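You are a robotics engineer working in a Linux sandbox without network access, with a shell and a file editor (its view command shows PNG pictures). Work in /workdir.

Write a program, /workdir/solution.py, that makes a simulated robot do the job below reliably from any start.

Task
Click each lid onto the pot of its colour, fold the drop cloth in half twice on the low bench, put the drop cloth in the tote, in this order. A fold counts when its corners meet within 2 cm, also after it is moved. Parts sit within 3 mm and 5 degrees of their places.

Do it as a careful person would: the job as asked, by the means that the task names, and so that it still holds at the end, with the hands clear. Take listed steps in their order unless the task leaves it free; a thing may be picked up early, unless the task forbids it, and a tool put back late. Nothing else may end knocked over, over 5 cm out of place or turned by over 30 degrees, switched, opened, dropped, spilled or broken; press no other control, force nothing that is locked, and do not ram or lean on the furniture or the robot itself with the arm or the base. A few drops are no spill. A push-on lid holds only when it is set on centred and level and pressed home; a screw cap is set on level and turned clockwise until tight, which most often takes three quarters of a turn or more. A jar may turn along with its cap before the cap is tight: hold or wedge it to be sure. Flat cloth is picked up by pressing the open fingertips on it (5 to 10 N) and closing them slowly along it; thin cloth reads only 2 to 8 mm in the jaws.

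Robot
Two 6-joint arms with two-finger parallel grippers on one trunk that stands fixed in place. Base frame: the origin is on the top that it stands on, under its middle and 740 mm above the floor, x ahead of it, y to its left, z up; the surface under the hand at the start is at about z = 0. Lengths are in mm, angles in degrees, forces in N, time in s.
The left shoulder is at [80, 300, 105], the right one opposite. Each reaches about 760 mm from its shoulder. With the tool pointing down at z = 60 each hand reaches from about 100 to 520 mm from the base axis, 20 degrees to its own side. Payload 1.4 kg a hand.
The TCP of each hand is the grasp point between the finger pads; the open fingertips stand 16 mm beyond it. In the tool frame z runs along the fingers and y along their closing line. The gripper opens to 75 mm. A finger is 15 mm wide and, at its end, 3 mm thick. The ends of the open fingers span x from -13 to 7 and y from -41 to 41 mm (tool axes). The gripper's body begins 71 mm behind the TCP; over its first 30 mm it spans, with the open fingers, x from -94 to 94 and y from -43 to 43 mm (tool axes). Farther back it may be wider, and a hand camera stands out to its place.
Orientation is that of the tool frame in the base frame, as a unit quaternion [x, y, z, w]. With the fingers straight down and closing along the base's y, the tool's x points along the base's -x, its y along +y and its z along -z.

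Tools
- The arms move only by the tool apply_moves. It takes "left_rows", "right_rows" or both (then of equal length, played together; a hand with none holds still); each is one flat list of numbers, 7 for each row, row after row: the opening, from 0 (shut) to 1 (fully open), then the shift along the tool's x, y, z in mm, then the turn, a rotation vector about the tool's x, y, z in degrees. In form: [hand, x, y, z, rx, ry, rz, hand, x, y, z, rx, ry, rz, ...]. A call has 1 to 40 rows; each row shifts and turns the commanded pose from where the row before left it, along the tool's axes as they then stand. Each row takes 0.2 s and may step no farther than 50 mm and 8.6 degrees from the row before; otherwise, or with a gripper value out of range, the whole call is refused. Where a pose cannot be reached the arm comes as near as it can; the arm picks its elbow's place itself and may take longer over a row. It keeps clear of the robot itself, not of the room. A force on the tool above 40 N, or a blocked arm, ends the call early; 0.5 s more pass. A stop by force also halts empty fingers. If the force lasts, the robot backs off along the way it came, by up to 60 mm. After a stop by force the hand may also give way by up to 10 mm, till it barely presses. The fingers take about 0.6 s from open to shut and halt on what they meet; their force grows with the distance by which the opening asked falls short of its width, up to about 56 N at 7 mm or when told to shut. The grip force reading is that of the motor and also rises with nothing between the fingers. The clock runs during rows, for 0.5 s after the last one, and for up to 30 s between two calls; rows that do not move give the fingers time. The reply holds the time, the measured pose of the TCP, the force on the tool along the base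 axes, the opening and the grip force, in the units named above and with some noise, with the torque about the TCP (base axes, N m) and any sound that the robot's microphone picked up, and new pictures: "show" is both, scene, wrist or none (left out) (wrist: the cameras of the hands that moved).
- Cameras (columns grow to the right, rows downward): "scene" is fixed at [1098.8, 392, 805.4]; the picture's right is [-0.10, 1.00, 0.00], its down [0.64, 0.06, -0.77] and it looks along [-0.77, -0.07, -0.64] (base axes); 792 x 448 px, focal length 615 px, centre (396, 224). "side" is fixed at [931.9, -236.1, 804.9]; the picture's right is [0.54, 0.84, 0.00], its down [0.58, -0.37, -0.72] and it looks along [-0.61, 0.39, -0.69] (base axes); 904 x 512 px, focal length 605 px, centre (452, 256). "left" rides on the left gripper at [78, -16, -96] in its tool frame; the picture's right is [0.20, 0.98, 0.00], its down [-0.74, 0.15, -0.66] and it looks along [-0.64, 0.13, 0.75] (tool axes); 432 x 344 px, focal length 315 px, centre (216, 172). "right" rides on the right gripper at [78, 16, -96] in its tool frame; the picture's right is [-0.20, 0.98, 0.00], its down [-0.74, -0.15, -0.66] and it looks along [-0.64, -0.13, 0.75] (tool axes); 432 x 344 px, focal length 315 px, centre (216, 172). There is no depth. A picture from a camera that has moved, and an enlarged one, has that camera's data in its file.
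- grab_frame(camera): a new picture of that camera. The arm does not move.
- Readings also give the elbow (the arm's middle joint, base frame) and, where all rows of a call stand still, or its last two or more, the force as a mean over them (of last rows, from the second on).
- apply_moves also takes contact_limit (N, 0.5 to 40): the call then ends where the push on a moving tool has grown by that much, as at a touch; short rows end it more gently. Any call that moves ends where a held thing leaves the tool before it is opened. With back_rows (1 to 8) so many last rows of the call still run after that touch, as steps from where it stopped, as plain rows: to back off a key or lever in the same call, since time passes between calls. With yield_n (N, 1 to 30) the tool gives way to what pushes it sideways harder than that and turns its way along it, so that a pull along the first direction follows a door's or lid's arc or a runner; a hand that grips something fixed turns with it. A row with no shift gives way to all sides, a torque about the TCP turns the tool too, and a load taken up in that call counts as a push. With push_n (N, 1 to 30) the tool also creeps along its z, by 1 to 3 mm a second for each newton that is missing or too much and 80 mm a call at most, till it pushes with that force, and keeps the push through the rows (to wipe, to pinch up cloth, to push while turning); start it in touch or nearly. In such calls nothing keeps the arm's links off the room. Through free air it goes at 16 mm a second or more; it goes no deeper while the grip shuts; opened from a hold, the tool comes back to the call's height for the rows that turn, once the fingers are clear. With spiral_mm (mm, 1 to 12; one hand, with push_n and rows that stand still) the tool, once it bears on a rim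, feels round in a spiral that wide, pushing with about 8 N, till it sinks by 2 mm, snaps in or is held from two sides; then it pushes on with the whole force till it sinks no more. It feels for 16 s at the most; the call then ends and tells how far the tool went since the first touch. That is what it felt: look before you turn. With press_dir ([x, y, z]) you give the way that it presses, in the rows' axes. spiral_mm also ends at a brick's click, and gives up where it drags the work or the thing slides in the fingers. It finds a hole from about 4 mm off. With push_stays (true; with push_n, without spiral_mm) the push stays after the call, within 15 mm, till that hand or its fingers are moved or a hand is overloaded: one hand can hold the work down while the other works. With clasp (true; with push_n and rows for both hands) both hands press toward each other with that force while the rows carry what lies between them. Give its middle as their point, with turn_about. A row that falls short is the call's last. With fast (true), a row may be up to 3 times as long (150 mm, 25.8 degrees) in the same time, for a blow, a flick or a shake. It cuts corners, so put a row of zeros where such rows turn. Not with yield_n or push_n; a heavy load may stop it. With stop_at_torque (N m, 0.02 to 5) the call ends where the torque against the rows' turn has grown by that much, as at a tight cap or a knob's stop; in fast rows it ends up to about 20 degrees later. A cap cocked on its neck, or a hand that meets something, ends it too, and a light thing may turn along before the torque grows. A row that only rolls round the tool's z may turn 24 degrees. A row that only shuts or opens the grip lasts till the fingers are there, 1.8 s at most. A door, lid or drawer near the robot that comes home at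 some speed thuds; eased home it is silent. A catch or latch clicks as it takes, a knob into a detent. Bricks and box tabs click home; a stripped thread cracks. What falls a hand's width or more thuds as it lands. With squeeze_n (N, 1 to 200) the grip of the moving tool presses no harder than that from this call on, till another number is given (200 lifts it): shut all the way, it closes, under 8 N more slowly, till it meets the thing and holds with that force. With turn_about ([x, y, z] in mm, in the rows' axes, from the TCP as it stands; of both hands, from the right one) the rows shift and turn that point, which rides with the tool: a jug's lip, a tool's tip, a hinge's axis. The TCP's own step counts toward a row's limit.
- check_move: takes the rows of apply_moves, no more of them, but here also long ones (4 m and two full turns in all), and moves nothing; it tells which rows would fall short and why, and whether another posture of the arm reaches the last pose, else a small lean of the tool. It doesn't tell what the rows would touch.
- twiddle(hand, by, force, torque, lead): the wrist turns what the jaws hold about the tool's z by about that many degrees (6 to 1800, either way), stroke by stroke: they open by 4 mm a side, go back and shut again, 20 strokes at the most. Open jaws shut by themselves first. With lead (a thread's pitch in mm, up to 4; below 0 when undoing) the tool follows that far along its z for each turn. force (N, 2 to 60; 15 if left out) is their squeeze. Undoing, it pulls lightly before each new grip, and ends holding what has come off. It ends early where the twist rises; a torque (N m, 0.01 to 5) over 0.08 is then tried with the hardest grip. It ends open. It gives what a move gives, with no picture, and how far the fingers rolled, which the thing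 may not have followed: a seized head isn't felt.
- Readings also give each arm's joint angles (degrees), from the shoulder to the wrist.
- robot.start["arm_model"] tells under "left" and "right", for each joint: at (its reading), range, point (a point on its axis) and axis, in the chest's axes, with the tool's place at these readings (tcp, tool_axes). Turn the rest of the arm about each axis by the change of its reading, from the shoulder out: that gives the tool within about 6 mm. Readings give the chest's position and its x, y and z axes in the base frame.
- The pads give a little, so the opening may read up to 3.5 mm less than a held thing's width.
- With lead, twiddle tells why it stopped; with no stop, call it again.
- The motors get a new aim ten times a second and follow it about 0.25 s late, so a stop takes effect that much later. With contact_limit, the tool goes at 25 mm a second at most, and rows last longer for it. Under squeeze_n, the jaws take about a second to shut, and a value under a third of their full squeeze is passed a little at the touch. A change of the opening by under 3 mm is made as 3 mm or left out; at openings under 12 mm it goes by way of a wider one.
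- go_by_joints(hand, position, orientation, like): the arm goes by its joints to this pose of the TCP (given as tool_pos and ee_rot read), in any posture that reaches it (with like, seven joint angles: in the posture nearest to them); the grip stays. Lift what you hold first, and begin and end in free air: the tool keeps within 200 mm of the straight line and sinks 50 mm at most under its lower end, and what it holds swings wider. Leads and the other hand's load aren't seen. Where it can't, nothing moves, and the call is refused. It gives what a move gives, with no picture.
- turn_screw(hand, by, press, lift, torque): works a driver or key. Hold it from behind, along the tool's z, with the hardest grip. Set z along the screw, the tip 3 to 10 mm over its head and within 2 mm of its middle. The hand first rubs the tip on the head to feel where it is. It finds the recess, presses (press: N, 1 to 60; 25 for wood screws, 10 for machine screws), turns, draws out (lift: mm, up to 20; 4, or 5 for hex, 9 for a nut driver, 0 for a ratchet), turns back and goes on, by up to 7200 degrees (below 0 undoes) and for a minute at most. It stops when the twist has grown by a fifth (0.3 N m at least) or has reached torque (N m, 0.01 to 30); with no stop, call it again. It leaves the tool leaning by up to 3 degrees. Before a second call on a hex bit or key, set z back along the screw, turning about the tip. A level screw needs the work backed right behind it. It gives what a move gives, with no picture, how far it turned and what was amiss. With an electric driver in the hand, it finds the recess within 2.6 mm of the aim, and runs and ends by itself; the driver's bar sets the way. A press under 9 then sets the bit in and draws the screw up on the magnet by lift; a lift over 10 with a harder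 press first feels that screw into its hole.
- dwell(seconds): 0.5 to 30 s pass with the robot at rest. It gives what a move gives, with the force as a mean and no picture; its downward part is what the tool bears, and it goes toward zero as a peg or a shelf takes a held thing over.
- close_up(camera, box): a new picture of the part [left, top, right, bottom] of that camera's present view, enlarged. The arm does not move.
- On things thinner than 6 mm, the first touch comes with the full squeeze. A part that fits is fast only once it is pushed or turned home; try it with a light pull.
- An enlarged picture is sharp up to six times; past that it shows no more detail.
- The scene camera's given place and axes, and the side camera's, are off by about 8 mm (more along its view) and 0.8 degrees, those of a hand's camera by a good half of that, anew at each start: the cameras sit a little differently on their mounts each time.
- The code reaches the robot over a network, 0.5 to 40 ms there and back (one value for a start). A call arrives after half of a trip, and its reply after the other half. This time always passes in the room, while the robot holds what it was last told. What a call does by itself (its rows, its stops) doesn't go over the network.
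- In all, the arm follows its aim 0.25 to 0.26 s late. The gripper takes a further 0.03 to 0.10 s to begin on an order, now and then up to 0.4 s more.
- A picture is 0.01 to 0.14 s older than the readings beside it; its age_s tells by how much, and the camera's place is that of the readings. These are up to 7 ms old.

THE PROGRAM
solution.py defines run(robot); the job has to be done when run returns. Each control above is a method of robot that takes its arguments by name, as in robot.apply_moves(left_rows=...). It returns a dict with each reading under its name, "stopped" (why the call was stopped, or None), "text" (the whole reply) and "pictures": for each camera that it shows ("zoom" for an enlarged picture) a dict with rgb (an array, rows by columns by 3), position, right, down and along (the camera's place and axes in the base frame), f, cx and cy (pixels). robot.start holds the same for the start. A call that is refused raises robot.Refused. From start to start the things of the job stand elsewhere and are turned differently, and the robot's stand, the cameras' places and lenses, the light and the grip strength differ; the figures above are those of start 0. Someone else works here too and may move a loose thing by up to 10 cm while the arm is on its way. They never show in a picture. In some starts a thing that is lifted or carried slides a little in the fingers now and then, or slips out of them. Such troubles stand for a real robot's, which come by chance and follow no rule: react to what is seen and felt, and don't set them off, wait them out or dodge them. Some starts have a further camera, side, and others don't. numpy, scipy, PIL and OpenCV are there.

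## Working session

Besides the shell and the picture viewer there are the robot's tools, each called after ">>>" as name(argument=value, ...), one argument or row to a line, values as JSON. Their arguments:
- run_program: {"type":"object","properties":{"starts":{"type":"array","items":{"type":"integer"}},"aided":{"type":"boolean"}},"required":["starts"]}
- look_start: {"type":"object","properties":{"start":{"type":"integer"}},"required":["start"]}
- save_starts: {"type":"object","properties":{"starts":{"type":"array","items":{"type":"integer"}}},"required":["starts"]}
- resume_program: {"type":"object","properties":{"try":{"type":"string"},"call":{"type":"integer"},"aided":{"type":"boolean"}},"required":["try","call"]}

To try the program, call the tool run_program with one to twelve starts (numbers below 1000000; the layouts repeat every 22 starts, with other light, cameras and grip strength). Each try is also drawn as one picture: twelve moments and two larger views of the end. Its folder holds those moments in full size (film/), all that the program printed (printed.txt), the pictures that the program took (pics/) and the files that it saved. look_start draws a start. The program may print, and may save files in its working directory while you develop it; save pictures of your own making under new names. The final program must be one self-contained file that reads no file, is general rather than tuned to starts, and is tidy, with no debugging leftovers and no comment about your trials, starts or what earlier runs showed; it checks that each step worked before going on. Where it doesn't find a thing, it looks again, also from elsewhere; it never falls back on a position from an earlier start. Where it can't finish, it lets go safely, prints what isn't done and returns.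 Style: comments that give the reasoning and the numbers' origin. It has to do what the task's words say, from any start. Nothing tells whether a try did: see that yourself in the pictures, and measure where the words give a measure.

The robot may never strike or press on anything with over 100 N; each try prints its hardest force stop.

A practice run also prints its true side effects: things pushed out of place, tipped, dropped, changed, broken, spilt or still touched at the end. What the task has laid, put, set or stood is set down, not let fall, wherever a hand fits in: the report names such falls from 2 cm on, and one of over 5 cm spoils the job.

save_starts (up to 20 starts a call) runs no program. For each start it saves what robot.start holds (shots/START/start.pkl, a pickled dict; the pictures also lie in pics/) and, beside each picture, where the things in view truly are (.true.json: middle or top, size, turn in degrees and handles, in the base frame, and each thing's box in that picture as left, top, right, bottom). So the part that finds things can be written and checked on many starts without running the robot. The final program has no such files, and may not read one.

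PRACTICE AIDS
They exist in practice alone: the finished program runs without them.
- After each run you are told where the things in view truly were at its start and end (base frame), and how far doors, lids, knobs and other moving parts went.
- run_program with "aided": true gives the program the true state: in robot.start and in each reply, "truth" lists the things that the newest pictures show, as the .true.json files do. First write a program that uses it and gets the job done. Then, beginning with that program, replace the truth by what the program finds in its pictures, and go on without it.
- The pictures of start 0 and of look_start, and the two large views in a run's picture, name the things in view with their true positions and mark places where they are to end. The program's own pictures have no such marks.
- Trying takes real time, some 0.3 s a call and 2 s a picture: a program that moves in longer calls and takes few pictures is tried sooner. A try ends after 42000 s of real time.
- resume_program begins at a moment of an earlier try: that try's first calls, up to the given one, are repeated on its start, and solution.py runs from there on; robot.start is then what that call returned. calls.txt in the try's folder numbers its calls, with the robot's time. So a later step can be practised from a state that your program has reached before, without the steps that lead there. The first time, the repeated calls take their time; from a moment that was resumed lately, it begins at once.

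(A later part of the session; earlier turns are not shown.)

```bash
cd /workdir && cat src/d_survey.py
```

```text
# ----------------------------------------------------------------------------
# The survey: finding pots, lids and tote, and calibrating on them
# ----------------------------------------------------------------------------

# Where things may stand: the part of the low bench that an arm can reach.
BENCH_X, BENCH_Y = np.arange(60, 760, 6.0), np.arange(-900, 1000, 6.0)
FINGER_END = np.array([4.7, 1.7, 15.5])  # a finger's outermost point; y from its pad


class Clutter:
    """Stands for whatever has not been found yet; a crumpled cloth is the highest."""

    @staticmethod
    def distance(points):
        return points[..., 2] - 100


class Fingers:
    """The hand as a body in its own picture: it rides on the joints with the camera."""

    def __init__(self, shot):
        self.shot = shot

    @property
    def place(self):
        return self.shot.tcp

    @property
    def axes(self):
        return self.shot.tool

    @property
    def twists(self):
        twists = {unknown: twist.copy() for unknown, twist in self.shot.twists.items()}
        twists[self.shot.arm.errors][:, 12:18] = 0  # the mount moves the camera alone
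        return twists


def sight_fingers(shots):
    """Finds the fingertips, which tie the camera to the hand. Over several pictures only
    the black fingers stay dark."""
    shot = shots[0]
    bright = np.percentile([s.rgb.max(2) for s in shots], 70, axis=0).astype(np.float32)
    points, pixels = [], []
    for side in (-1, 1):
        end = FINGER_END * [1, side, 1] + [0, side * shot.opening / 2, 0]
        root = end - [6, -3 * side, 25]
        guess, behind = shot.pixel(shot.tcp + np.array([end, root]) @ shot.tool.T)
        corner = np.round(guess).astype(int) - 35
        window = cv2.resize(bright[corner[1]:corner[1] + 80, corner[0]:corner[0] + 70], None,
                            fx=4, fy=4)
        dark = window < np.percentile(window, [8, 70]).mean()
        labels = cv2.connectedComponents(dark.astype(np.uint8))[1]
        if dark[-1].any():
            finger = labels == np.bincount(labels[-1][dark[-1]]).argmax()
            inside = (np.argwhere(finger)[:, ::-1] + 0.5) / 4 - 0.5 + corner
            ahead = inside @ unit(guess - behind)
            points.append(end)
            pixels.append(inside[ahead > ahead.max() - 3].mean(0))
    return [Sighting.of_points(shot, Fingers(shot), np.array(points), np.array(pixels), 0.6)
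            ] if points else []


def densest(shots, colours, size):
    """The place on the bench round which the pictures show most of all these colours."""
    x, y = grid(BENCH_X, BENCH_Y)
    places = np.c_[x, y, 0 * x + 30]
    total = 0
    for shot in shots:
        maps = [cv2.GaussianBlur(shot.sample(shot.scores[c], places).reshape(len(BENCH_X), -1) ** 2,
                                 (0, 0), size / 6, borderType=cv2.BORDER_CONSTANT) for c in colours]
        total = total + np.prod(maps, 0) ** (1 / len(colours))
    return at_height(places[total.argmax()], 0)


def square_round(centre, half, step, z):
    x, y = grid(*[np.arange(-half, half + 1, step)] * 2)
    return at_height(centre + np.c_[x, y, x], z)


def quality(sightings):
    """The share of a body's visible outline that lies on an edge of its colour."""
    fitting = visible = 0
    for sighting in sightings:
        tolerance = max(1.2, 1.0 / sighting.shot.mm_per_pixel(sighting.body.place))
        fitting += (np.abs(sighting.misfit()[0]) * sighting.noise < tolerance).sum()
        visible += sighting.visible
    return fitting / max(visible, 20)


def trace(shots, body, known, reach):
    """Fits one body to these pictures, ever more narrowly. Gives the last sightings."""
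    for reach in np.geomspace(reach, 1.5, 4):
        seen = [s for s in (match_outline(shot, body, known, reach) for shot in shots) if s]
        adjust([s for s in seen if s.share > 0.3], [body.pose], 2)
    return seen


def seek(shots, colour, kind, places, known):
    """The likeliest pot or lid of this colour at one of these places, and how sure it is."""
    fit, views = 0.0, 0.0
    for shot in shots:
        taken = shot.hidden.copy()
        for body in known:
            if body.colour == colour:
                parts = body.outline((shot.place - body.place) @ body.axes)
                rim = body.place + np.vstack([part[0] for part in parts]) @ body.axes.T
                pixels = np.clip(shot.pixel(rim), -9000, 9000).astype(np.int32)
                cv2.fillConvexPoly(taken, cv2.convexHull(pixels), 1)
        middles = places + 0.7 * kind.HEIGHT * UP
        free = shot.shows(middles) & (shot.sample(taken, middles) == 0)
        fit, views = fit + free * pattern_fit(shot, colour, kind, places), views + free
    fit /= np.maximum(views, max(1, len(shots) / 3))
    best = None, 0.0
    for _ in range(3):
        place, peak = places[fit.argmax()], fit.max()
        if peak < 0.25:
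            break
        body = kind(colour, place, kind.GIVE)
        sure = quality(trace(shots, body, known, 8))
        best = max(best, (body, sure * min(1, peak + 0.45)), key=lambda pair: pair[1])
        fit[norm(places - place) < 30] = 0
    return best


def seek_tote(shot, around):
    places = square_round(around, 150, 10, 0)
    yaws = np.arange(-90, 90, 6) * DEG
    fits = np.array([pattern_fit(shot, "blue", Tote, places, yaw) for yaw in yaws])
    yaw, place = np.unravel_index(fits.argmax(), fits.shape)
    tote = Tote("blue", places[place], Tote.GIVE, yaws[yaw])
    sightings = lock_on(shot, [tote], [tote.pose], 22)
    share = sightings[0].share if sightings else 0
    return tote, share * min(1, fits.max() + 0.3)


class Surveyor(Mover):
    def __init__(self, robot):
        super().__init__(robot)
        pictures = robot.start["pictures"]
        self.cameras = {name: Unknown(np.repeat([7, 12, 0.6 * DEG], [2, 1, 3]))
                        for name in ("scene", "side") if name in pictures}
        self.wide = {name: FixedShot(pictures[name], errors, ())
                     for name, errors in self.cameras.items()}
        self.mounts = {arm: HandShot(pictures[arm.name], arm, self.other(arm)) for arm in self.arms}
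        self.pots, self.lids, self.capped, self.tote = {}, {}, {}, None
        self.board = None  # its middle
        self.sightings = []

    @property
    def bodies(self):
        return [*self.pots.values(), *self.lids.values(), *self.capped.values(),
                *([self.tote] if self.tote else [])]

    # -- taking pictures ------------------------------------------------------

    def fixed_shots(self, points=None):
        """A picture from each fixed camera, enlarged to these points if any are given."""
        shots = []
        for name, wide in self.wide.items():
            if points is None:
                picture = self.robot.grab_frame(camera=name)["pictures"][name]
            else:
                wide.update()
                pixels = wide.pixel(points)
                low, high = np.maximum(pixels.min(0), 0), np.minimum(pixels.max(0), wide.size)
                if np.any(high - low < 20):
                    continue
                box = [int(v) for v in (*low, *high)]
                picture = self.robot.close_up(camera=name, box=box)["pictures"]["zoom"]
            shots.append(FixedShot(picture, wide.errors, self.arms))
        return shots

    def hand_shot(self, arm):
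        """A row at rest lets the arm settle, and gives picture and readings together."""
        self.take(self.robot.apply_moves(**{arm.name + "_rows": [arm.grip] + [0.0] * 6},
                                         show="wrist"))
        return HandShot(self.reply["pictures"][arm.name], arm, self.other(arm))

    def blocked(self, arm, q, points):
        """The share of the fixed cameras' lines of sight to the points that the arm cuts."""
        centres, radii = arm.bulk(q)
        centres, radii = centres[..., radii > 12, None, :], radii[radii > 12, None]
        cut = []
        for wide in self.wide.values():
            rays = unit(points - wide.place)
            miss = norm(np.cross(centres - wide.place, rays))
            cut.append((miss < radii + 20).any(-2).mean(-1))
        return np.mean(cut, 0)

    def park(self, points, arms=None):
        """Draws the arms in, out of the fixed cameras' way to these points."""
        for arm in arms or self.arms:
            yaws, postures = grid(np.arange(0, 121, 15) * arm.side, np.arange(3))
            q = np.c_[yaws, np.array([[-32, 12, -10], [-12, -8, -10], [15, -20, -10]])[postures],
                      0 * yaws, 0 * yaws] * DEG
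            q = np.vstack([arm.q, q[self.is_free(arm, q)]])
            cost = self.blocked(arm, q, points) + 0.012 * norm(q - arm.q)
            cost += (arm.forward(q)[0][:, 2] < 135) | (q[:, 0] * arm.side < -5 * DEG)
            for k in np.argsort(cost)[:6]:
                if k == 0:
                    break
                path = self.route(arm, q[k])
                if path is not None and self.follow({arm: path}, 260):
                    break

    # -- calibration ----------------------------------------------------------

    def refit(self, rounds=3):
        unknowns = {u: None for s in self.sightings for u in (*s.shot.twists, *s.body.twists)}
        if unknowns:
            adjust(self.sightings, list(unknowns), rounds)

    def align(self, shot, reach, others=()):
        """Lays a new picture on the known things, from up to so many mm off. Gives the
        sightings that fit, and leaves the shot's own pose there."""
        own = shot.play if isinstance(shot, HandShot) else shot.errors
        give, before = own.give, own.value.copy()
        if isinstance(shot, HandShot):
            own.give = np.full(6, max(reach / 25, 0.3) * DEG)
        if reach > 14:
            scale = min(shot.mm_per_pixel(body.place) for body in self.bodies)
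            adjust(rough_shift(shot, self.bodies, min(reach / scale, 75)), [own])
        found = lock_on(shot, self.bodies, [own], min(reach, 14), others)
        own.give = give
        found = [s for s in found if s.share > 0.5]
        if sum(len(s.points) for s in found) < 25:
            own.value[:] = before
            shot.update()
            return []
        return found

    def discover(self, shots, around, span=260):
        """Adds the missing pots and lids that these pictures show."""
        for colour in [colour for colour in HUES if colour not in self.capped]:
            kinds = {kind: known for kind, known in ((Pot, self.pots), (Lid, self.lids))
                     if colour not in known}
            while kinds:
                body, sure = max((seek(shots, colour, kind, square_round(around, span, 5, z),
                                       self.bodies) for kind in kinds for z in kind.LEVELS),
                                 key=lambda pair: pair[1] - 0.002 * abs(pair[0].place[2] - BOARD_TOP)
                                 if pair[0] else 0)
                if sure < 0.6:
                    break
                kinds.pop(type(body))[colour] = body

    def add_shot(self, shot, reach, around):
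        found = self.align(shot, reach) if self.bodies else []
        if found or not self.pots:
            self.discover([shot], around)
            found = [s for s in match_all(shot, self.bodies, 3) if s.share > 0.5]
        self.sightings += found
        self.refit()
        return bool(found)

    def viewpoints(self, arm, targets, count):
        """Postures, as unlike each other as can be, whose camera looks at a target from
        free air. The fingers leave the picture's upper third free."""
        random = np.random.default_rng(len(self.sightings))
        q = random.uniform([-110, -25, -55, -60, -40, -100], [110, 70, 45, -6, 40, 100],
                           (30000, 6)) * DEG
        place, tool = arm.forward(q)
        shot = self.mounts[arm]
        eye = place + tool @ shot.mount[0]
        sight = tool @ (shot.ray(shot.size * [0.5, 0.24]) @ shot.tool)
        chosen = []
        for target in targets:
            way = target - eye
            good = ((unit(way) * sight).sum(1) > np.cos(9 * DEG)) & (place[:, 2] < 300)
            good = np.flatnonzero(good & (way[:, 2] < -0.35 * norm(way)))
            good = good[np.argsort(norm(way[good]))][:250]
            good = good[self.is_free(arm, q[good], 30)]
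            if len(good):
                chosen.append(q[good])
        result = [chosen[0][0]] if chosen else []
        for k in range(1, count if chosen else 0):
            options = chosen[k % len(chosen)]
            apart = norm((options[:, None] - np.array(result)) * [1, 2, 2, 2, 1.5, 0.8]).min(1)
            result.append(options[apart.argmax()])
        return result

    def calibrate(self, arm, board):
        targets = [board + 20 * UP] + ([self.tote.place + 30 * UP] if self.tote else [])
        targets.sort(key=lambda target: norm(target - arm.base))
        targets = [target for target in targets if norm(target - arm.base) < 1200]
        views = self.viewpoints(arm, targets, 10)
        shots = []
        while views:
            # The nearest target first, while the errors are still large; then the shortest way.
            q = views.pop(int(np.argmin([norm(v - arm.q) for v in views])) if shots else 0)
            path = self.route(arm, q)
            if path is None or not self.follow({arm: path}, 260):
                continue
            shot = self.hand_shot(arm)
            if self.add_shot(shot, 70 if len(shots) < 2 else 35, board):
                shots.append(shot)
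        if len(shots) < 4:
            raise Trouble(f"the {arm.name} hand's camera finds too little to calibrate on")
        self.sightings += sight_fingers(shots)
        arm.blur = 2.0

    def rematch(self, shots):
        """Matches the pictures anew, now that they fit together."""
        self.sightings = [s for s in self.sightings
                          if isinstance(s.body, Fingers) or s.shot not in shots]
        for shot in shots:
            self.sightings += [s for s in match_all(shot, self.bodies, 3) if s.share > 0.5]
        self.refit()

    def find_lids(self, shots):
        """One picture cannot tell a lid's height, so they are sought again in all together."""
        self.sightings = [s for s in self.sightings if s.body not in self.lids.values()]
        self.lids = {}
        near = sorted(shots, key=lambda shot: shot.mm_per_pixel(self.board))
        self.discover([shot for shot in near if shot.shows(self.board, -150)][:10], self.board, 320)
        self.rematch(shots)
        for lid in self.lids.values():
            lid.settle()
        self.rematch(shots)
        self.things = self.bodies

    def survey(self):
        self.things = [Clutter]
        x, y = grid(np.arange(200, 651, 75), np.arange(-600, 851, 75))
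        self.park(np.c_[x, y, 0 * x])
        shots = self.fixed_shots()
        board = densest(shots, ("red", "yellow", "green"), 110)
        tote = densest(shots, ("blue",), 90)
        self.park(np.vstack([square_round(board, 160, 40, 20), square_round(tote, 150, 100, 30)]))

        shots = self.fixed_shots(box_corners(board + 30 * UP, [260, 220, 30]))
        for shot in sorted(shots, key=lambda s: s.mm_per_pixel(board) / s.axes[2, 2] ** 2):
            self.add_shot(shot, 45, board)
        if self.pots:
            board = at_height(np.mean([body.place for body in self.bodies], 0), 0)
        self.board = board
        shots = self.fixed_shots(box_corners(tote + 30 * UP, [280, 260, 30]))
        found, sure = max((seek_tote(shot, tote) for shot in shots), key=lambda pair: pair[1],
                          default=(None, 0))
        if sure > 0.5:
            self.tote = found
            for shot in shots:
                for reach in (20, 10, 4):
                    seen = match_all(shot, [found], reach)
                    adjust(self.sightings + seen, [found.pose, *self.cameras.values()], 2)
                self.sightings += seen

        for arm in sorted(self.arms, key=lambda arm: norm(arm.base - board)):
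            self.calibrate(arm, board)
            self.park(square_round(board, 160, 40, 20), [arm])
        self.find_lids(list({s.shot: None for s in self.sightings}))

    def look_again(self, arm):
        """Finds pots and loose lids anew, with the fixed cameras and from four sides with
        this arm's. What the older pictures told of the cameras and arms is kept."""
        self.things = [Clutter]
        self.park(square_round(self.board, 200, 40, 20))
        shots = self.fixed_shots(box_corners(self.board + 30 * UP, [320, 280, 30]))
        for q in self.viewpoints(arm, [self.board], 4):
            path = self.route(arm, q)
            if path is not None and self.follow({arm: path}, 260):
                shots.append(self.hand_shot(arm))
        self.pots = {}  # the old ones stay in the old pictures; the board may have shifted since
        for colour, lid in self.capped.items():
            self.capped[colour] = Lid(colour, lid.place, [20, 20, 1, DEG, DEG, 1e-4])
            trace(shots, self.capped[colour], [], 12)
        self.find_lids(shots)
```

```bash
cd /workdir && cat src/e_lids.py src/f_hands.py
```

```text
# ----------------------------------------------------------------------------
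# The lids
# ----------------------------------------------------------------------------

LID_JAW = 64.0  # 7 mm of air on each side of a lid, and still clear of its neighbours
RIM = BOARD_TOP + Pot.HEIGHT
SINK = 7.0  # a centred lid drops this far over the rim; the snap is one more mm


def lid_grip(foot, axes, yaw, lean):
    """Fingertip place and tool axes that hold a lid by its wall, the tips 2 mm above its
    foot. The pads' middle line slants 15 degrees to the tool."""
    ahead = 5 * np.tan(np.asarray(lean) - 15 * DEG)[..., None]
    return foot + (along(yaw) * ahead + 2 * UP) @ axes.T, axes @ tool_axes(yaw, lean)


class HeldLid(Lid):
    """A lid in the fingers; grip is its foot and its axes in the tool's frame."""

    def __init__(self, lid, arm):
        super().__init__(lid.colour, lid.place, [1.5, 1.5, 1.5, 2 * DEG, 2 * DEG, 1e-4])
        place, tool = arm.pose
        # Shutting centres the lid between the pads.
        self.grip = (lid.place - place) @ tool * [1, 0, 1], tool.T @ lid.axes

    def ride(self, shot):
        axis = shot.tool @ self.grip[1][:, 2]
        tilt = unit(np.cross(UP, axis)) * np.arccos(np.clip(axis[2], -1, 1))
        self.pose.expected[:] = self.pose.value[:] = np.r_[shot.tcp + shot.tool @ self.grip[0], tilt]

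    def measure(self, shot):
        """Takes the grip from the picture, since the lid may have slid. False if it is gone."""
        for reach in (6, 16):
            self.ride(shot)
            self.pose.give[:5] = np.repeat([reach / 4, reach / 3 * DEG], [3, 2])
            if quality(lock_on(shot, [self], [self.pose], reach)) > 0.5:
                self.grip = (self.place - shot.tcp) @ shot.tool, shot.tool.T @ self.axes
                return True
        return False

    def level_at(self, foot, yaw):
        """The hand's pose that holds the lid level, with its foot there."""
        tool = self.grip[1].T
        tool = turn(2, yaw + np.pi / 2 - heading(tool[:, 1])) @ tool
        return foot - tool @ self.grip[0], tool


class LidFitter(Surveyor):
    def look_closely(self, arm, held=None):
        """A picture that ties the arm to the pots and lids right where it is."""
        shot = self.hand_shot(arm)
        shot.play.value[:] = arm.local
        shot.update()
        if held:
            held.ride(shot)
        if self.align(shot, 10, [held] if held else []):
            arm.local = shot.play.value.copy()
        return shot

    def plan_lid(self, lid, pot, tried):
        """The arm, the lean and the two yaws with the most room at the lid and at the pot."""
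        yaws = np.arange(-180, 180, 10) * DEG
        best = None
        for arm, lean in itertools.product(self.arms, np.arange(-20, 61, 5) * DEG):
            costs = []
            for foot, axes, ignore in ((lid.place, lid.axes, [lid]),
                                       (at_height(pot.place, RIM - SINK), np.eye(3), [lid, pot])):
                tip, tool = lid_grip(foot, axes, yaws, lean + 0 * yaws)
                q = np.array([arm.for_tip(tip + up * UP, tool) for up in (0, 45, 75 - foot[2])])
                room = arm.room_in_joints(q).min(0) / DEG
                gap = self.clearance(arm, q[:2], LID_JAW, ignore, touch=4).min(0)
                cost = np.maximum(12 - room, 0) + np.maximum(10 - gap, 0)
                cost += 2 * np.abs(q[0, :, 4]) + 1.5 * np.abs(q[0, :, 5])
                costs.append(np.where((room > 2.5) & (gap > 1), cost, np.inf))
            # A retry takes the lid another way.
            for tried_arm, tried_lean, tried_yaw in tried:
                costs[0] += 15 * (tried_arm is arm and abs(tried_lean - lean) < 8 * DEG) * (
                    np.abs(yaws - tried_yaw) < 25 * DEG)
            total = costs[0][:, None] + costs[1] + np.abs(yaws[:, None] - yaws)
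            pick, place = np.unravel_index(total.argmin(), total.shape)
            cost = total.min() + abs(lean / DEG - 5) / 4 + norm(self.board - arm.base) / 15
            if np.isfinite(cost) and (best is None or cost < best[0]):
                best = cost, arm, lean, yaws[pick], yaws[place]
        if best is None:
            raise Trouble(f"the {lid.colour} lid lies out of reach")
        return best[1:]

    def pick_lid(self, arm, lid, yaw, lean):
        self.set_jaws({arm: LID_JAW})
        tip, tool = lid_grip(lid.place, lid.axes, yaw, lean)
        self.travel(arm, arm.for_tip(tip + 45 * lid.axes[:, 2], tool))
        earlier = [s for s in self.sightings if s.body is lid]
        for above in (18, 0):
            shot = self.look_closely(arm)
            seen = match_all(shot, [lid], 4, self.bodies)
            adjust(earlier + seen, [lid.pose])
            note('lid seen', quality(seen), lid.place, lid.pose.value[3:5] / DEG)
            if quality(seen) < 0.4:
                raise Trouble(f"the {lid.colour} lid is not where it was")
            tip, tool = lid_grip(lid.place, lid.axes, yaw, lean)
            self.straight(arm, tip + above * lid.axes[:, 2] - tool @ TIP, tool, speed=45)
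        self.settle(arm, tip, 2.5)
        held = HeldLid(lid, arm)
        self.set_jaws({arm: 0}, 5)
        self.wait(arm, 1)
        note('grip', arm.opening, arm.tip - tip)
        if not 43 < arm.opening < 53:
            raise Trouble(f"the fingers missed the {lid.colour} lid")
        return held

    def off_pot(self, arm, held, pot):
        """Looks, and gives the way from the lid's foot to the middle of the pot's rim."""
        shot = self.look_closely(arm, held)
        if arm.opening < 40 or not held.measure(shot):
            raise Trouble(f"the {held.colour} lid has slipped out")
        # The pot as this very picture shows it: what errors remain then cancel out.
        seen = Pot(pot.colour, pot.place, [0.5, 0.5, 0.2, 1e-4, 1e-4, 1e-4])
        others = [body for body in self.bodies if body is not pot] + [held]
        sightings = trace([shot], seen, others, 3)
        if sightings and sightings[0].visible > 20 and quality(sightings) < 0.3:
            raise Trouble(f"the {held.colour} pot is not where it was")
        note('off pot', at_height(seen.place, RIM) - held.place, 'tilt', held.axes[:2, 2] / DEG, 'grip', held.grip[0])
        return at_height(seen.place, RIM) - held.place

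    def dip(self, arm, depth):
        """Lowers the hand by the shoulder alone. That arc is nearly upright, and no other
        joint stirs in its friction."""
        step = depth / -arm.jacobian(arm.q, arm.tip)[2, 1]
        lead = np.sign(depth) * arm.friction(arm.q)[1]
        aim = arm.aim + np.eye(6)[1] * (step + lead - arm.lead[1])
        arm.lead[1] = lead
        self.send({arm: np.linspace(arm.aim, aim, 6)[1:]})

    def set_lid_on(self, arm, held, pot, yaw):
        """Centres the lid just above the rim and lets it down, till it drops over the rim."""
        for _ in range(5):
            for _ in range(6):
                shift = self.off_pot(arm, held, pot) + 3.5 * UP
                tilt = norm(held.axes[:2, 2])
                if tilt > 3.2 * DEG or norm(shift) > 7:
                    self.straight(arm, *held.level_at(held.place + shift + UP, yaw), speed=30)
                elif norm(shift[:2]) > 0.9 or abs(shift[2]) > 2.5:
                    self.settle(arm, arm.tip + shift * [1, 1, abs(shift[2]) > 1.5], 0.6)
                else:
                    break
            self.dip(arm, 3.5 - shift[2] + SINK + 6)
            if self.off_pot(arm, held, pot)[2] > SINK / 2:
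                return
            self.dip(arm, -SINK - 7)
        raise Trouble(f"the {held.colour} lid does not go over the rim")

    def press_home(self, arm, most):
        """Presses ever harder till the snap is heard."""
        rest, self.sounds = arm.aim, ""
        for force in range(6, most + 1, 4):
            if not self.bear(arm, -force * UP, rest):
                return "snap" in self.sounds
            if "snap" in self.sounds:
                break
        note('pressed', force, self.reply[arm.name + '_force'], self.sounds)
        self.bear(arm, 0 * UP, rest)
        return "snap" in self.sounds

    def lid_on_pot(self, arm, pot):
        """The lid as seen on its pot, or None if it does not sit there, centred and level."""
        lid = Lid(pot.colour, at_height(pot.place, RIM - SINK), [2, 2, 2, 3 * DEG, 3 * DEG, 1e-4])
        shot = self.look_closely(arm, None)
        sure = quality(lock_on(shot, [lid], [lid.pose], 6))
        off = lid.place - at_height(pot.place, RIM - SINK)
        note('on pot', sure, off, lid.pose.value[3:5] / DEG)
        sits = norm(off[:2]) < 3 and abs(off[2]) < 3 and norm(lid.axes[:2, 2]) < 5 * DEG
        return lid if sure > 0.5 and sits else None

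    def press_with_fingertips(self, arm, lid):
        """A push on the lid's middle levels it, which the rigid grip may have kept it from."""
        self.set_jaws({arm: 0}, 4)
        top, tool = lid.place + Lid.HEIGHT * UP, arm.pose[1]
        self.straight(arm, top + 6 * UP - tool @ TIP, speed=40)
        self.settle(arm, top + 4 * UP, 1.5)
        self.dip(arm, 10)
        snapped = self.press_home(arm, 34)
        self.dip(arm, -28)
        self.set_jaws({arm: LID_JAW}, 3)
        return snapped

    def fit_lid(self, colour, tried):
        if colour not in self.lids or colour not in self.pots:
            raise Trouble(f"the {colour} lid or its pot is not in sight")
        lid, pot = self.lids[colour], self.pots[colour]
        arm, lean, yaw, pot_yaw = self.plan_lid(lid, pot, tried)
        tried.append((arm, lean, yaw))
        note(colour, arm.name, lean / DEG, yaw / DEG, pot_yaw / DEG)
        self.park(square_round(self.board, 160, 40, 20), [self.other(arm)])
        try:
            held = self.pick_lid(arm, lid, yaw, lean)
            del self.lids[colour]
            self.things = self.bodies
            self.carry_lid(arm, held, lid, pot, pot_yaw)
            snapped = self.press_home(arm, 26)
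        finally:
            self.set_jaws({arm: LID_JAW}, 3)
            self.dip(arm, -np.clip(85 - arm.tip[2], 5, 70))
        lid = self.lid_on_pot(arm, pot)
        for _ in range(2):
            if lid and not snapped:
                snapped = self.press_with_fingertips(arm, lid)
                lid = self.lid_on_pot(arm, pot)
        if not snapped:
            raise Trouble(f"the {colour} lid has not snapped on")
        self.capped[colour] = lid or Lid(colour, at_height(pot.place, RIM - SINK), Lid.GIVE)
        self.things = self.bodies

    def carry_lid(self, arm, held, lid, pot, yaw):
        """Brings the lid onto its pot; if that fails, back down where it came from."""
        start = arm.pose
        above = RIM + 16
        lift = max(above + 25 * norm(lid.axes[:2, 2]) - lid.place[2], 12)
        raised = start[0] + lift * UP, start[1]

        def move(*poses):
            lines = [pose_line(a, b) for a, b in zip((arm.pose, *poses), poses)]
            self.follow({arm: np.vstack([arm.inverse(*line) for line in lines])}, 90)

        try:
            move(raised, held.level_at(at_height(pot.place, above), yaw))
            self.set_lid_on(arm, held, pot, yaw)
        except Trouble:
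            if arm.opening > 40:
                move((arm.pose[0] + 12 * UP, arm.pose[1]), raised, start)
            raise

    def fit_lids(self):
        """Gives what could not be done."""
        undone = []
        for colour in sorted(HUES, key=lambda c: norm(self.pots[c].place) if c in self.pots else 0):
            tried = []
            for tries_left in range(5, -1, -1):
                try:
                    self.fit_lid(colour, tried)
                    break
                except Trouble as trouble:
                    note('trouble:', trouble)
                    if not tries_left:
                        undone.append(str(trouble))
                    self.look_again(min(self.arms, key=lambda arm: norm(arm.base - self.board)))
        return undone


# ----------------------------------------------------------------------------
# Handling cloth: where the fingertips go matters, the hand's attitude less
# ----------------------------------------------------------------------------

def posture(arm, tip, wish, seed, rounds=4):
    """Joint angles near the seed that bring the fingertips there, with the tool's axes as
    near to the wish as the joints' ranges let them be."""
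    q = seed.copy()
    low, high = arm.true_angles(arm.low + 12 * DEG), arm.true_angles(arm.high - 12 * DEG)
    high[2] = 35 * DEG  # bent further, the elbow brings the hand too near the arm's foot
    for _ in range(rounds):
        points, axes, tool = arm.chain(q)
        at = points[6] + tool @ TIP
        excess = np.clip(q, low, high) - q
        # Weights in mm per radian: attitude, joint ends, size of the step.
        slopes = np.vstack([np.cross(axes, at - points[:6]).T, 8 * axes.T,
                            np.diag(40.0 * (excess != 0)), 6 * np.eye(6)])
        misfit = np.r_[tip - at, 8 * to_rotvec(wish @ tool.T), 40 * excess, np.zeros(6)]
        step = np.linalg.lstsq(slopes, misfit, rcond=None)[0]
        q += step / max(1, np.abs(step).max() / (4 * DEG))
    return q


def through(stops, count):
    """So many points on each leg of the way through these stops."""
    return np.vstack([np.linspace(a, b, count + 1)[1:] for a, b in zip(stops, stops[1:])])


class Hands(LidFitter):
    def tip_path(self, arm, tips, wish=None):
        """A joint path along these fingertip places. The attitude goes over to a new wish."""
        q, old = arm.q, arm.wish
        arm.wish = old if wish is None else wish
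        wishes = pose_line((q[:3], old), (q[:3], arm.wish), len(tips) + 1)[1]
        path = [q]
        for tip, axes in zip(tips, wishes[1:]):
            path.append(posture(arm, tip, axes, path[-1]))
        place, tool = arm.forward(np.array(path[1:]))
        if norm(place + tool @ TIP - tips).max() > 12:
            raise Trouble(f"the {arm.name} arm cannot reach")

    def carry(self, ways, wishes=None, speed=150.0, rest=0):
        """Moves these arms' fingertips together through their stops."""
        paths = {arm: self.tip_path(arm, through([arm.tip, *stops], max(4, 48 // len(stops))),
                                    (wishes or {}).get(arm)) for arm, stops in ways.items()}
        return self.follow(paths, speed, rest)

    def plan_pinch(self, arm, place, opening, closing=None, other_q=None):
        """The best tool axes for a pinch there and their cost; closing is a wished heading
        of the closing line."""
        yaw, lean = grid(heading(place - arm.base) + np.arange(-110, 111, 10) * DEG,
                         np.arange(-20, 41, 5) * DEG)
        tools = tool_axes(yaw, lean)
        q = np.array([arm.for_tip(place + up * UP, tools) for up in (0, 50)])
        room = arm.room_in_joints(q).min(0) / DEG
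        cost = np.maximum(14 - room, 0) + np.abs(lean / DEG - 10) / 6 + np.abs(q[0, :, 5])
        if closing is not None:
            cost += 8 * np.abs(np.cos(yaw - closing))
        cost[room < 3] = np.inf
        near = np.argsort(cost)[:min(np.isfinite(cost).sum(), 120)]
        if len(near):
            gap = np.minimum(self.clearance(arm, q[:, near], opening, touch=30).min(0),
                             self.gap_between(arm, q[:, near], other_q).min(0))
            cost = np.where(gap > 4, cost[near] + np.maximum(25 - gap, 0) / 3, np.inf)
        if not len(near) or np.isinf(cost.min()):
            return None, np.inf
        return tools[near[cost.argmin()]], cost.min()

    def squeeze_on(self, arm, place, tool, force=7.0):
        """From just above: presses the open fingertips on the cloth and shuts them slowly."""
        self.straight(arm, place + 7 * UP - tool @ TIP, tool, speed=50, rest=1)
        self.settle(arm, place + 6 * UP, 3, 3)
        self.dip(arm, arm.tip[2] - place[2])
        rest = arm.aim
        self.bear(arm, -force * UP, rest)
        note('pressed', arm.tip - place, self.reply[arm.name + '_force'], 'level', np.arcsin(arm.pose[1][2, 1]) / DEG)
        # Small steps near the end would not count as an order to shut.
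        widths = np.r_[np.arange(arm.grip * JAW - 8, 11, -8), 0, 0, 0]
        # Rows that stand quite still would each wait for the fingers.
        stir = np.outer(np.arange(len(widths)) % 2, np.eye(6)[5]) * 0.3 * DEG
        if not self.send({arm: arm.aim + stir}, {arm: widths / JAW}):
            self.bear(arm, -force * UP, rest)
            self.set_jaws({arm: 0})
        self.bear(arm, 0 * UP, rest, 2)
        arm.wish = tool
        note('shut', arm.tip - place, arm.opening, arm.squeeze)
```

```bash
cd /workdir && cat dev/devtools.py dev/kept.py exp/util.py dev/pics.py dev/crop.py; cat exp/_x.py | tail -15; ls runs | tail -30
```

```text
import pickle, time, traceback, sys, os
np.set_printoptions(precision=1, suppress=True, linewidth=170)
_take = Mover.take
def take(self, reply):
    _take(self, reply)
    extra = [l for l in reply['text'].split('\n') if not any(l.startswith(a) for a in ('clock', 'stops so far', 'left_', 'right_', 'chest', 'left joints', 'right joints', 'pics/', 'picture', 'Picture'))]
    if (extra or reply['stopped']) and not os.environ.get('QUIET'): note('   !', reply['clock'], reply['stopped'], [e[:150] for e in extra])
Mover.take = take
def slim(r):
    return dict(r, pictures={c: dict(p, rgb=int(p['rgb'].sum(dtype=np.int64))) for c, p in r.get('pictures', {}).items()})
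class Recorder:
    def __init__(s, robot):
        s._r = robot; s.start = robot.start; s.Refused = robot.Refused; s.n = 0
        s._f = open('replies.pkl', 'wb'); pickle.dump(('start', {}, slim(robot.start)), s._f); s.truth = robot.start.get('truth')
    def __getattr__(s, name):
        def call(**k):
            r = getattr(s._r, name)(**k); s.n += 1; CALLS[0] = s.n
            pickle.dump((name, k, slim(r)), s._f); s._f.flush()
            if r.get('truth'): s.truth = r['truth']
            return r
        return call
def run(robot):
    main(robot if type(robot).__name__ == 'Replay' else Recorder(robot))
LOG = []
def note(*a):
    line = ' '.join('%.2f' % x if isinstance(x, float) else str(x) for x in a)
    if os.environ.get('QUIET'): return
    if os.path.basename(os.getcwd()) == 'dev': print(line)
    else: open('notes.txt', 'a').write('%d: %s\n' % (CALLS[0], line))
CALLS = [0]
class _P(pickle.Pickler):
    def persistent_id(s, o):
        if isinstance(o, type) and globals().get(o.__name__) is o and o.__module__ == _P.__module__: return o.__name__
        if isinstance(o, Recorder): return 'robot'
def save(m, name='state'):
    m.sightings = []
    for s in [*m.wide.values(), *m.mounts.values()]: s.__dict__.pop('scores', None); s.__dict__.pop('tints', None)
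    _P(open(name + '.pkl', 'wb')).dump(m.__dict__); print('saved', name, 'after own call', CALLS[0])
def load(robot, run, kind, name='state'):
    import glob
    class U(pickle.Unpickler):
        def persistent_load(s, n): return robot if n == 'robot' else globals()[n]
    d = U(open(glob.glob('/workdir/runs/%s*/%s.pkl' % (run, name))[0], 'rb')).load()
    m = kind.__new__(kind); m.__dict__.update(d); return m
def cloth(m, text=''):
    t = [t for t in m.robot.truth if t['name'] == 'drop cloth']
    if not t: print(text, 'cloth not in view'); return None
    c = np.array(t[0]['own_corners']); print(text, 't=%.0f' % m.reply['clock'], c.astype(int).tolist(), 'sides', norm(c - np.roll(c, -1, 0)), 'open', t[0]['lies_open'], 'top', t[0]['top_z']); return c
def peek(m, text='', box=None):
    n = 'side' if 'side' in m.wide else 'scene'
    m.robot.grab_frame(camera=n); return cloth(m, text)
def keep(m, shot, tag=''):
    if os.path.basename(os.getcwd()) == 'dev' or not m.robot.truth: return
    t = [t for t in m.robot.truth if t['name'] == 'drop cloth']
    d = dict(rgb=shot.rgb, place=shot.place, axes=shot.axes, f=shot.f, centre=shot.centre, hidden=np.packbits(shot.hidden > 0), hand=isinstance(shot, HandShot), tag=tag, call=CALLS[0],
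             corners=np.array(t[0]['own_corners']) if t else None, middle=t[0]['centre'] if t else None)
    pickle.dump(d, open('kept.pkl', 'ab'))
import sys,glob,pickle,numpy as np,cv2
sys.path.insert(0,'/workdir/dev')
import lib
from cam import sheet
np.set_printoptions(precision=1,suppress=True,linewidth=170)
def shots(pat):
    out=[]
    for f in sorted(glob.glob('/workdir/runs/'+pat+'*/kept.pkl')):
        h=open(f,'rb')
        while True:
            try: d=pickle.load(h)
            except EOFError: break
            s=lib.Shot.__new__(lib.Shot);s.__dict__.update(d);s.size=np.array(s.rgb.shape[1::-1])
            s.hidden=np.unpackbits(d['hidden'])[:s.size.prod()].reshape(s.rgb.shape[:2]);s.name=f.split('/')[-2].replace('_start','/')+':%d'%s.call
            out.append(s)
    return out
def label(im,t): cv2.putText(im,t,(3,12),0,.42,(255,0,255),1);return im
def V(*a): return np.array(a,float)
def pinch_at(m,arm,place,opening=34,closing=None,force=7,look=True):
    tool,cost=m.plan_pinch(arm,place,opening,closing);print('pinch',arm.name,place,'cost %.1f'%cost,'lean %.0f'%(np.arccos(-tool[2,2])/DEG),'closing %.0f'%(heading(tool[:,1])/DEG))
    m.set_jaws({arm:opening},2)
    keep=m.things;m.travel(arm,arm.for_tip(place+50*UP,tool))
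    if look: m.hand_shot(arm)
    m.squeeze_on(arm,place,tool,force)
    if look: m.hand_shot(arm)
    print('  squeeze %.1f'%(arm.squeeze-arm.empty),arm.opening)
def both(m,text=''):
    for n in m.wide: m.robot.grab_frame(camera=n)
    return cloth(m,text)
def hang(arm,place): return tool_axes(heading(place-arm.base),75*DEG)
def lay_tail(m,a,T,d,length,s=90,drag=230):
    m.carry({a:[at_height(T-80*d,length+15)]},None,220,2)
    m.carry({a:[at_height(T+(drag*.5-80)*d,length-s*.6),at_height(T+(drag-80)*d,length-s)]},None,120,1)
def frame(O,h):
    u,v=along(h*DEG),along((h+90)*DEG)
    return (lambda a,b,z:V(O[0],O[1],0)+a*u+b*v+z*UP),u,v
def let_go(m,ways):
    m.set_jaws({a:45 for a in ways},1)
    m.carry({a:[a.tip+15*UP,a.tip+w] for a,w in ways.items()},None,120)
def truth_corners(m): return np.array([t for t in m.robot.truth if t['name']=='drop cloth'][0]['own_corners'])
def trial(m,a,k,b,phi,inset,opening,force=7,lean=10,others=()):
    m.set_jaws({a:opening})
    c0=truth_corners(m);place=at_height(c0[k]+inset*b,1);tool=tool_axes(heading(b)+phi*DEG,lean*DEG)
    m.travel(a,a.for_tip(place+35*UP,tool));m.squeeze_on(a,place,tool,force);shut=a.tip
    m.carry({a:[a.tip+50*UP+10*b]},None,100);m.hand_shot(a);c1=truth_corners(m);t1=a.tip;g=(a.opening,a.squeeze)
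    F=np.array([b,np.cross(UP,b),UP])
    m.carry({a:[place+5*UP]},None,80);m.settle(a,place+4*UP,2,2)
    m.set_jaws({a:opening});m.carry({a:[a.tip+45*UP]},None,100);m.hand_shot(a);c2=truth_corners(m)
    print('corner',k,'phi',phi,'inset',inset,'open',opening,'F',force,'| grip',g,'hand slid',F@(shut-place),'corner-tip',F@(c1[k]-t1),[F@(c1[o]-t1) for o in others],'| after',F@(c2[k]-c0[k]),[F@(c2[o]-c0[o]) for o in others],flush=True)
import sys,glob
from cam import *
run=glob.glob('/workdir/runs/'+sys.argv[1]+'*')[0]
pat=sys.argv[2] if len(sys.argv)>2 else ''
cols=int(sys.argv[3]) if len(sys.argv)>3 else 4
a,z=(int(sys.argv[4]),int(sys.argv[5])) if len(sys.argv)>5 else (1,9999)
import re
fs=[f for f in sorted(glob.glob(run+'/pics/*.png'),key=lambda f:int(f.split('/')[-1].split('_')[0])) if re.search(pat,f.split('/')[-1]) and a<=int(f.split('/')[-1].split('_')[0])<=z]
ims=[]
W=1600//cols
for f in fs:
    im=cv2.imread(f)[:,:,::-1];k=min(W/im.shape[1],W*.66/im.shape[0]);im=cv2.resize(im,None,fx=k,fy=k,interpolation=cv2.INTER_AREA)
    cv2.putText(im,f.split('/')[-1][:-4],(4,14),0,.45,(255,0,255),1);ims.append(im)
print(len(ims));sheet(ims,cols,'/workdir/view/a.png')
"""crop.py RUN regex cols from to  cx cy cz half : crops of the fixed pictures round a point"""
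import sys,glob,re,json
from cam import *
run=glob.glob('/workdir/runs/'+sys.argv[1]+'*')[0];pat=sys.argv[2];cols=int(sys.argv[3]);a,z=int(sys.argv[4]),int(sys.argv[5]);c=np.array(list(map(float,sys.argv[6:9])));half=float(sys.argv[9])
ims=[];W=min(1600//cols,600)
for f in sorted(glob.glob(run+'/pics/*.png'),key=lambda f:int(f.split('/')[-1].split('_')[0])):
    n=f.split('/')[-1]
    if not(re.search(pat,n) and a<=int(n.split('_')[0])<=z): continue
    j=json.load(open(f[:-4]+'.json'));im=cv2.imread(f)[:,:,::-1]
    q=np.array([j['right'],j['down'],j['along']])@(c-np.array(j['position']));ff=j['f'] if 'f' in j else j['focal_px']
    u=np.array([im.shape[1]/2,im.shape[0]/2])+ff*q[:2]/q[2];k=W/(2*half*ff/q[2])
    out=cv2.warpAffine(im,np.array([[k,0,W/2-k*u[0]],[0,k,W*.375-k*u[1]]]),(W,int(W*.75)),flags=cv2.INTER_CUBIC)
    cv2.putText(out,n[:-4],(4,14),0,.45,(255,0,255),1);ims.append(out)
print(len(ims));sheet(ims,cols,'/workdir/view/a.png')
    F=np.array([b,np.cross(UP,b),UP])
    m.carry({a:[place+5*UP]},None,80);m.settle(a,place+4*UP,2,2)
    m.set_jaws({a:opening});m.carry({a:[a.tip+45*UP]},None,100);m.hand_shot(a);c2=truth_corners(m)
    print('corner',k,'phi',phi,'inset',inset,'open',opening,'F',force,'| grip',g,'hand slid',F@(shut-place),'corner-tip',F@(c1[k]-t1),[F@(c1[o]-t1) for o in others],'| after',F@(c2[k]-c0[k]),[F@(c2[o]-c0[o]) for o in others],flush=True)
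def main(robot):
    m=Hands(robot);m.survey();note('surveyed')
    m.park(square_round(m.board+[0,330,0],200,50,20));peek(m);save(m)
    mid=at_height([t for t in m.robot.truth if t['name']=='drop cloth'][0]['centre'],0)
    for s in m.fixed_shots(box_corners(mid+30*UP,[230,230,30])): keep(m,s)
    m.things=[Clutter]
    for a in m.arms:
        for q in m.viewpoints(a,[mid],3):
            p=m.route(a,q)
            if p is not None and m.follow({a:p},260): keep(m,m.hand_shot(a))
        m.park(square_round(mid,200,50,20),[a])
021_start14
021_start16
021_start21
021_start7
022_start0
023_start0
023_start14
024_start14
025_start14
026_start14
027_start14
028_start14
029_start0
030_start0
031_start0
032_start0
033_start0
034_start0
035_start1
035_start11
035_start15
035_start16
035_start17
035_start18
035_start20
035_start26
035_start31
035_start33
035_start4
035_start5
```

View /workdir/start0/pics/000_side.png

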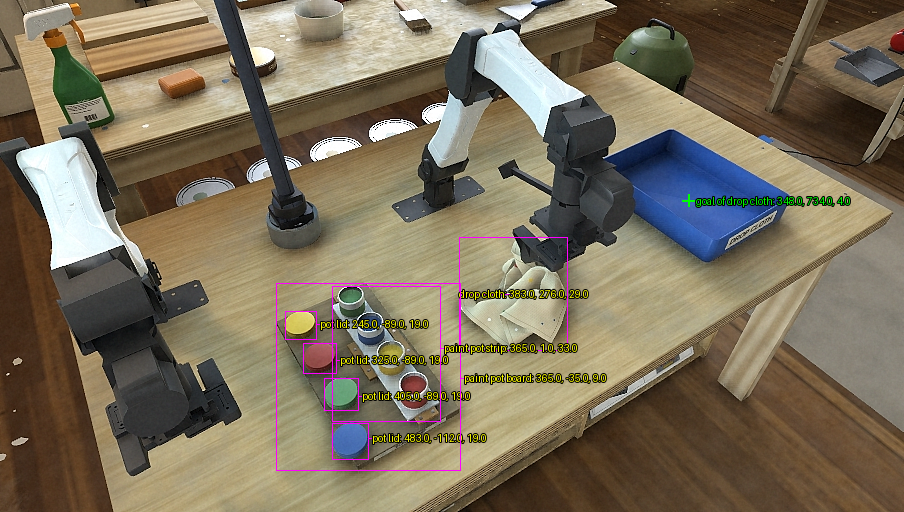

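```bash
cd /workdir/dev && cat cam.py | head -40; cat ../shots/0/pics/000_scene.true.json | head -c 3000; ls ../shots/0/pics; python3 pics.py 033 'side' 4
```

```text
import numpy as np, json, cv2
class View:
    def __init__(s,p):
        s.rgb=p.get('rgb');s.c=np.array(p['position'],float)
        M=np.array([p['right'],p['down'],p['along']],float);u,_,v=np.linalg.svd(M);s.M=u@v
        s.f,s.cx,s.cy=p['f'],p['cx'],p['cy']
    def px(s,P):
        q=(np.asarray(P,float)-s.c)@s.M.T
        return np.stack([s.cx+s.f*q[...,0]/q[...,2]-.5,s.cy+s.f*q[...,1]/q[...,2]-.5],-1)
    def ray(s,uv):
        uv=np.asarray(uv,float)
        d=np.stack([(uv[...,0]+.5-s.cx)/s.f,(uv[...,1]+.5-s.cy)/s.f,np.ones(uv.shape[:-1])],-1)@s.M
        return d/np.linalg.norm(d,axis=-1,keepdims=True)
    def on(s,uv,z=0):
        d=s.ray(uv);return s.c+d*((z-s.c[2])/d[...,2])[...,None]
    def box(s,P,pad=0):
        u=s.px(P).reshape(-1,2);H,W=s.rgb.shape[:2]
        lo=np.maximum(u.min(0)-pad,0);hi=np.minimum(u.max(0)+pad,[W,H])
        return [int(lo[0]),int(lo[1]),int(np.ceil(hi[0])),int(np.ceil(hi[1]))]
def load(path):
    path=path.replace('.png','')
    p=json.load(open(path+'.json'));p['rgb']=cv2.imread(path+'.png')[:,:,::-1].copy();return View(p)
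def cube(c,r):
    r=np.ones(3)*r
    return np.array(c)+np.array([[i,j,k] for i in(-1,1) for j in(-1,1) for k in(-1,1)])*r
def sheet(ims,cols,path,w=None):
    H=max(i.shape[0] for i in ims);W=max(i.shape[1] for i in ims)
    out=np.zeros((H*((len(ims)+cols-1)//cols),W*cols,3),np.uint8)
    for k,i in enumerate(ims):
        if i.ndim==2: i=np.dstack([i]*3)
        out[k//cols*H:k//cols*H+i.shape[0],k%cols*W:k%cols*W+i.shape[1]]=i
    if w and out.shape[1]>w: out=cv2.resize(out,None,fx=w/out.shape[1],fy=w/out.shape[1],interpolation=cv2.INTER_AREA)
    cv2.imwrite(path,out[:,:,::-1])
{"time_s": 0.0, "things": [{"name": "pot lid", "centre": [405.0, -89.0, 19.0], "size": [50.0, 50.0, 13.0], "yaw": 90.0, "tilt": 0, "foot_top_z": [12.0, 25.0], "box": [137, 285, 169, 311]}, {"name": "pot lid", "centre": [483.0, -112.0, 19.0], "size": [50.0, 50.0, 13.0], "yaw": 87.0, "tilt": 0, "foot_top_z": [12.0, 25.0], "box": [102, 318, 137, 347]}, {"name": "pot lid", "centre": [245.0, -89.0, 19.0], "size": [50.0, 50.0, 13.0], "yaw": 90.0, "tilt": 0, "foot_top_z": [12.0, 25.0], "box": [172, 226, 201, 248]}, {"name": "pot lid", "centre": [325.0, -89.0, 19.0], "size": [50.0, 50.0, 13.0], "yaw": 90.0, "tilt": 0, "foot_top_z": [12.0, 25.0], "box": [156, 254, 186, 278]}, {"name": "drop cloth", "centre": [383.0, 276.0, 29.0], "corners": [[468.0, 184.0, 1.0], [447.0, 317.0, 32.0], [292.0, 377.0, 1.0], [316.0, 182.0, 6.0]], "top_z": 94.0, "own_corners": [[292.0, 377.0, 1.0], [366.0, 292.0, 1.0], [316.0, 182.0, 6.0], [492.0, 251.0, 2.0]], "lies_open": 0.16, "box": [299, 257, 441, 362]}, {"name": "low bench", "top": [200.0, 330.0, 0.0], "size": [1480.0, 800.0], "yaw": 90.0}, {"name": "tote", "top": [348.0, 734.0, 4.0], "size": [228.0, 298.0], "yaw": 92.0}, {"name": "paint pot board", "centre": [365.0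, -35.0, 9.0], "size": [170.0, 310.0, 18.0], "yaw": 90.0, "tilt": 0, "foot_top_z": [0.0, 18.0], "box": [106, 227, 264, 366]}, {"name": "paint pot strip", "centre": [365.0, 1.0, 33.0], "size": [56.0, 266.0, 42.0], "yaw": 90.0, "tilt": 0, "foot_top_z": [12.0, 54.0], "box": [168, 224, 249, 349]}]}000_left.json
000_left.png
000_left.true.json
000_right.json
000_right.png
000_right.true.json
000_scene.json
000_scene.png
000_scene.true.json
000_side.json
000_side.png
000_side.true.json
5
```

```bash
cd /workdir/dev && python3 pics.py 033 '.' 4; cat ../runs/033*/printed.txt | head -40; ls ../runs/033*/pics
```

```text
10
flaps t=184 [[232, 577, 126], [447, 444, 6], [225, 71, 103], [437, 264, 4]] sides [279.8 444.8 303.3 393.5] open 0.38 top 126.0
free t=189 [[214, 488, 18], [441, 442, 7], [225, 71, 103], [439, 263, 5]] sides [231.9 439.9 303.7 318.5] open 0.42 top 103.0
saved flaps after own call 8
pinch left [413.  264.4   1. ] cost 0.3 lean 10 closing 85
  squeeze 13.2 2.1
both t=209 [[267, 444, 74], [326, 124, 128], [282, 138, 525], [304, 434, 553]] sides [329.8 399.7 298.1 480.5] open 0.1 top 553.0
299.3761877274604 [-0.2, -3.5, -1.5] [-0.5, 3.6, -0.1]
303.78129337991686 [1.3, -5.3, 2.1] [0.5, 5.1, 1.7]
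312.65071651242687 [0.2, -6.2, 0.3] [0.8, 7.8, 1.2]
318.2781759355963 [-0.2, -9.2, 0.8] [0.4, 7.5, -1.8]
stretched t=217 [[273, 431, 81], [325, 209, 159], [276, 146, 531], [312, 463, 559]] sides [241.  380.5 320.3 480.7] open 0.12 top 570.0
[289.2 149.4 532.7] [304.3 467.2 538.1]
saved stretched after own call 26
146_side.json
146_side.png
149_scene.json
149_scene.png
150_side.json
150_side.png
154_scene.json
154_scene.png
155_side.json
155_side.png
158_left.json
158_left.png
166_left.json
166_left.png
168_side.json
168_side.png
174_scene.json
174_scene.png
175_side.json
175_side.png
```

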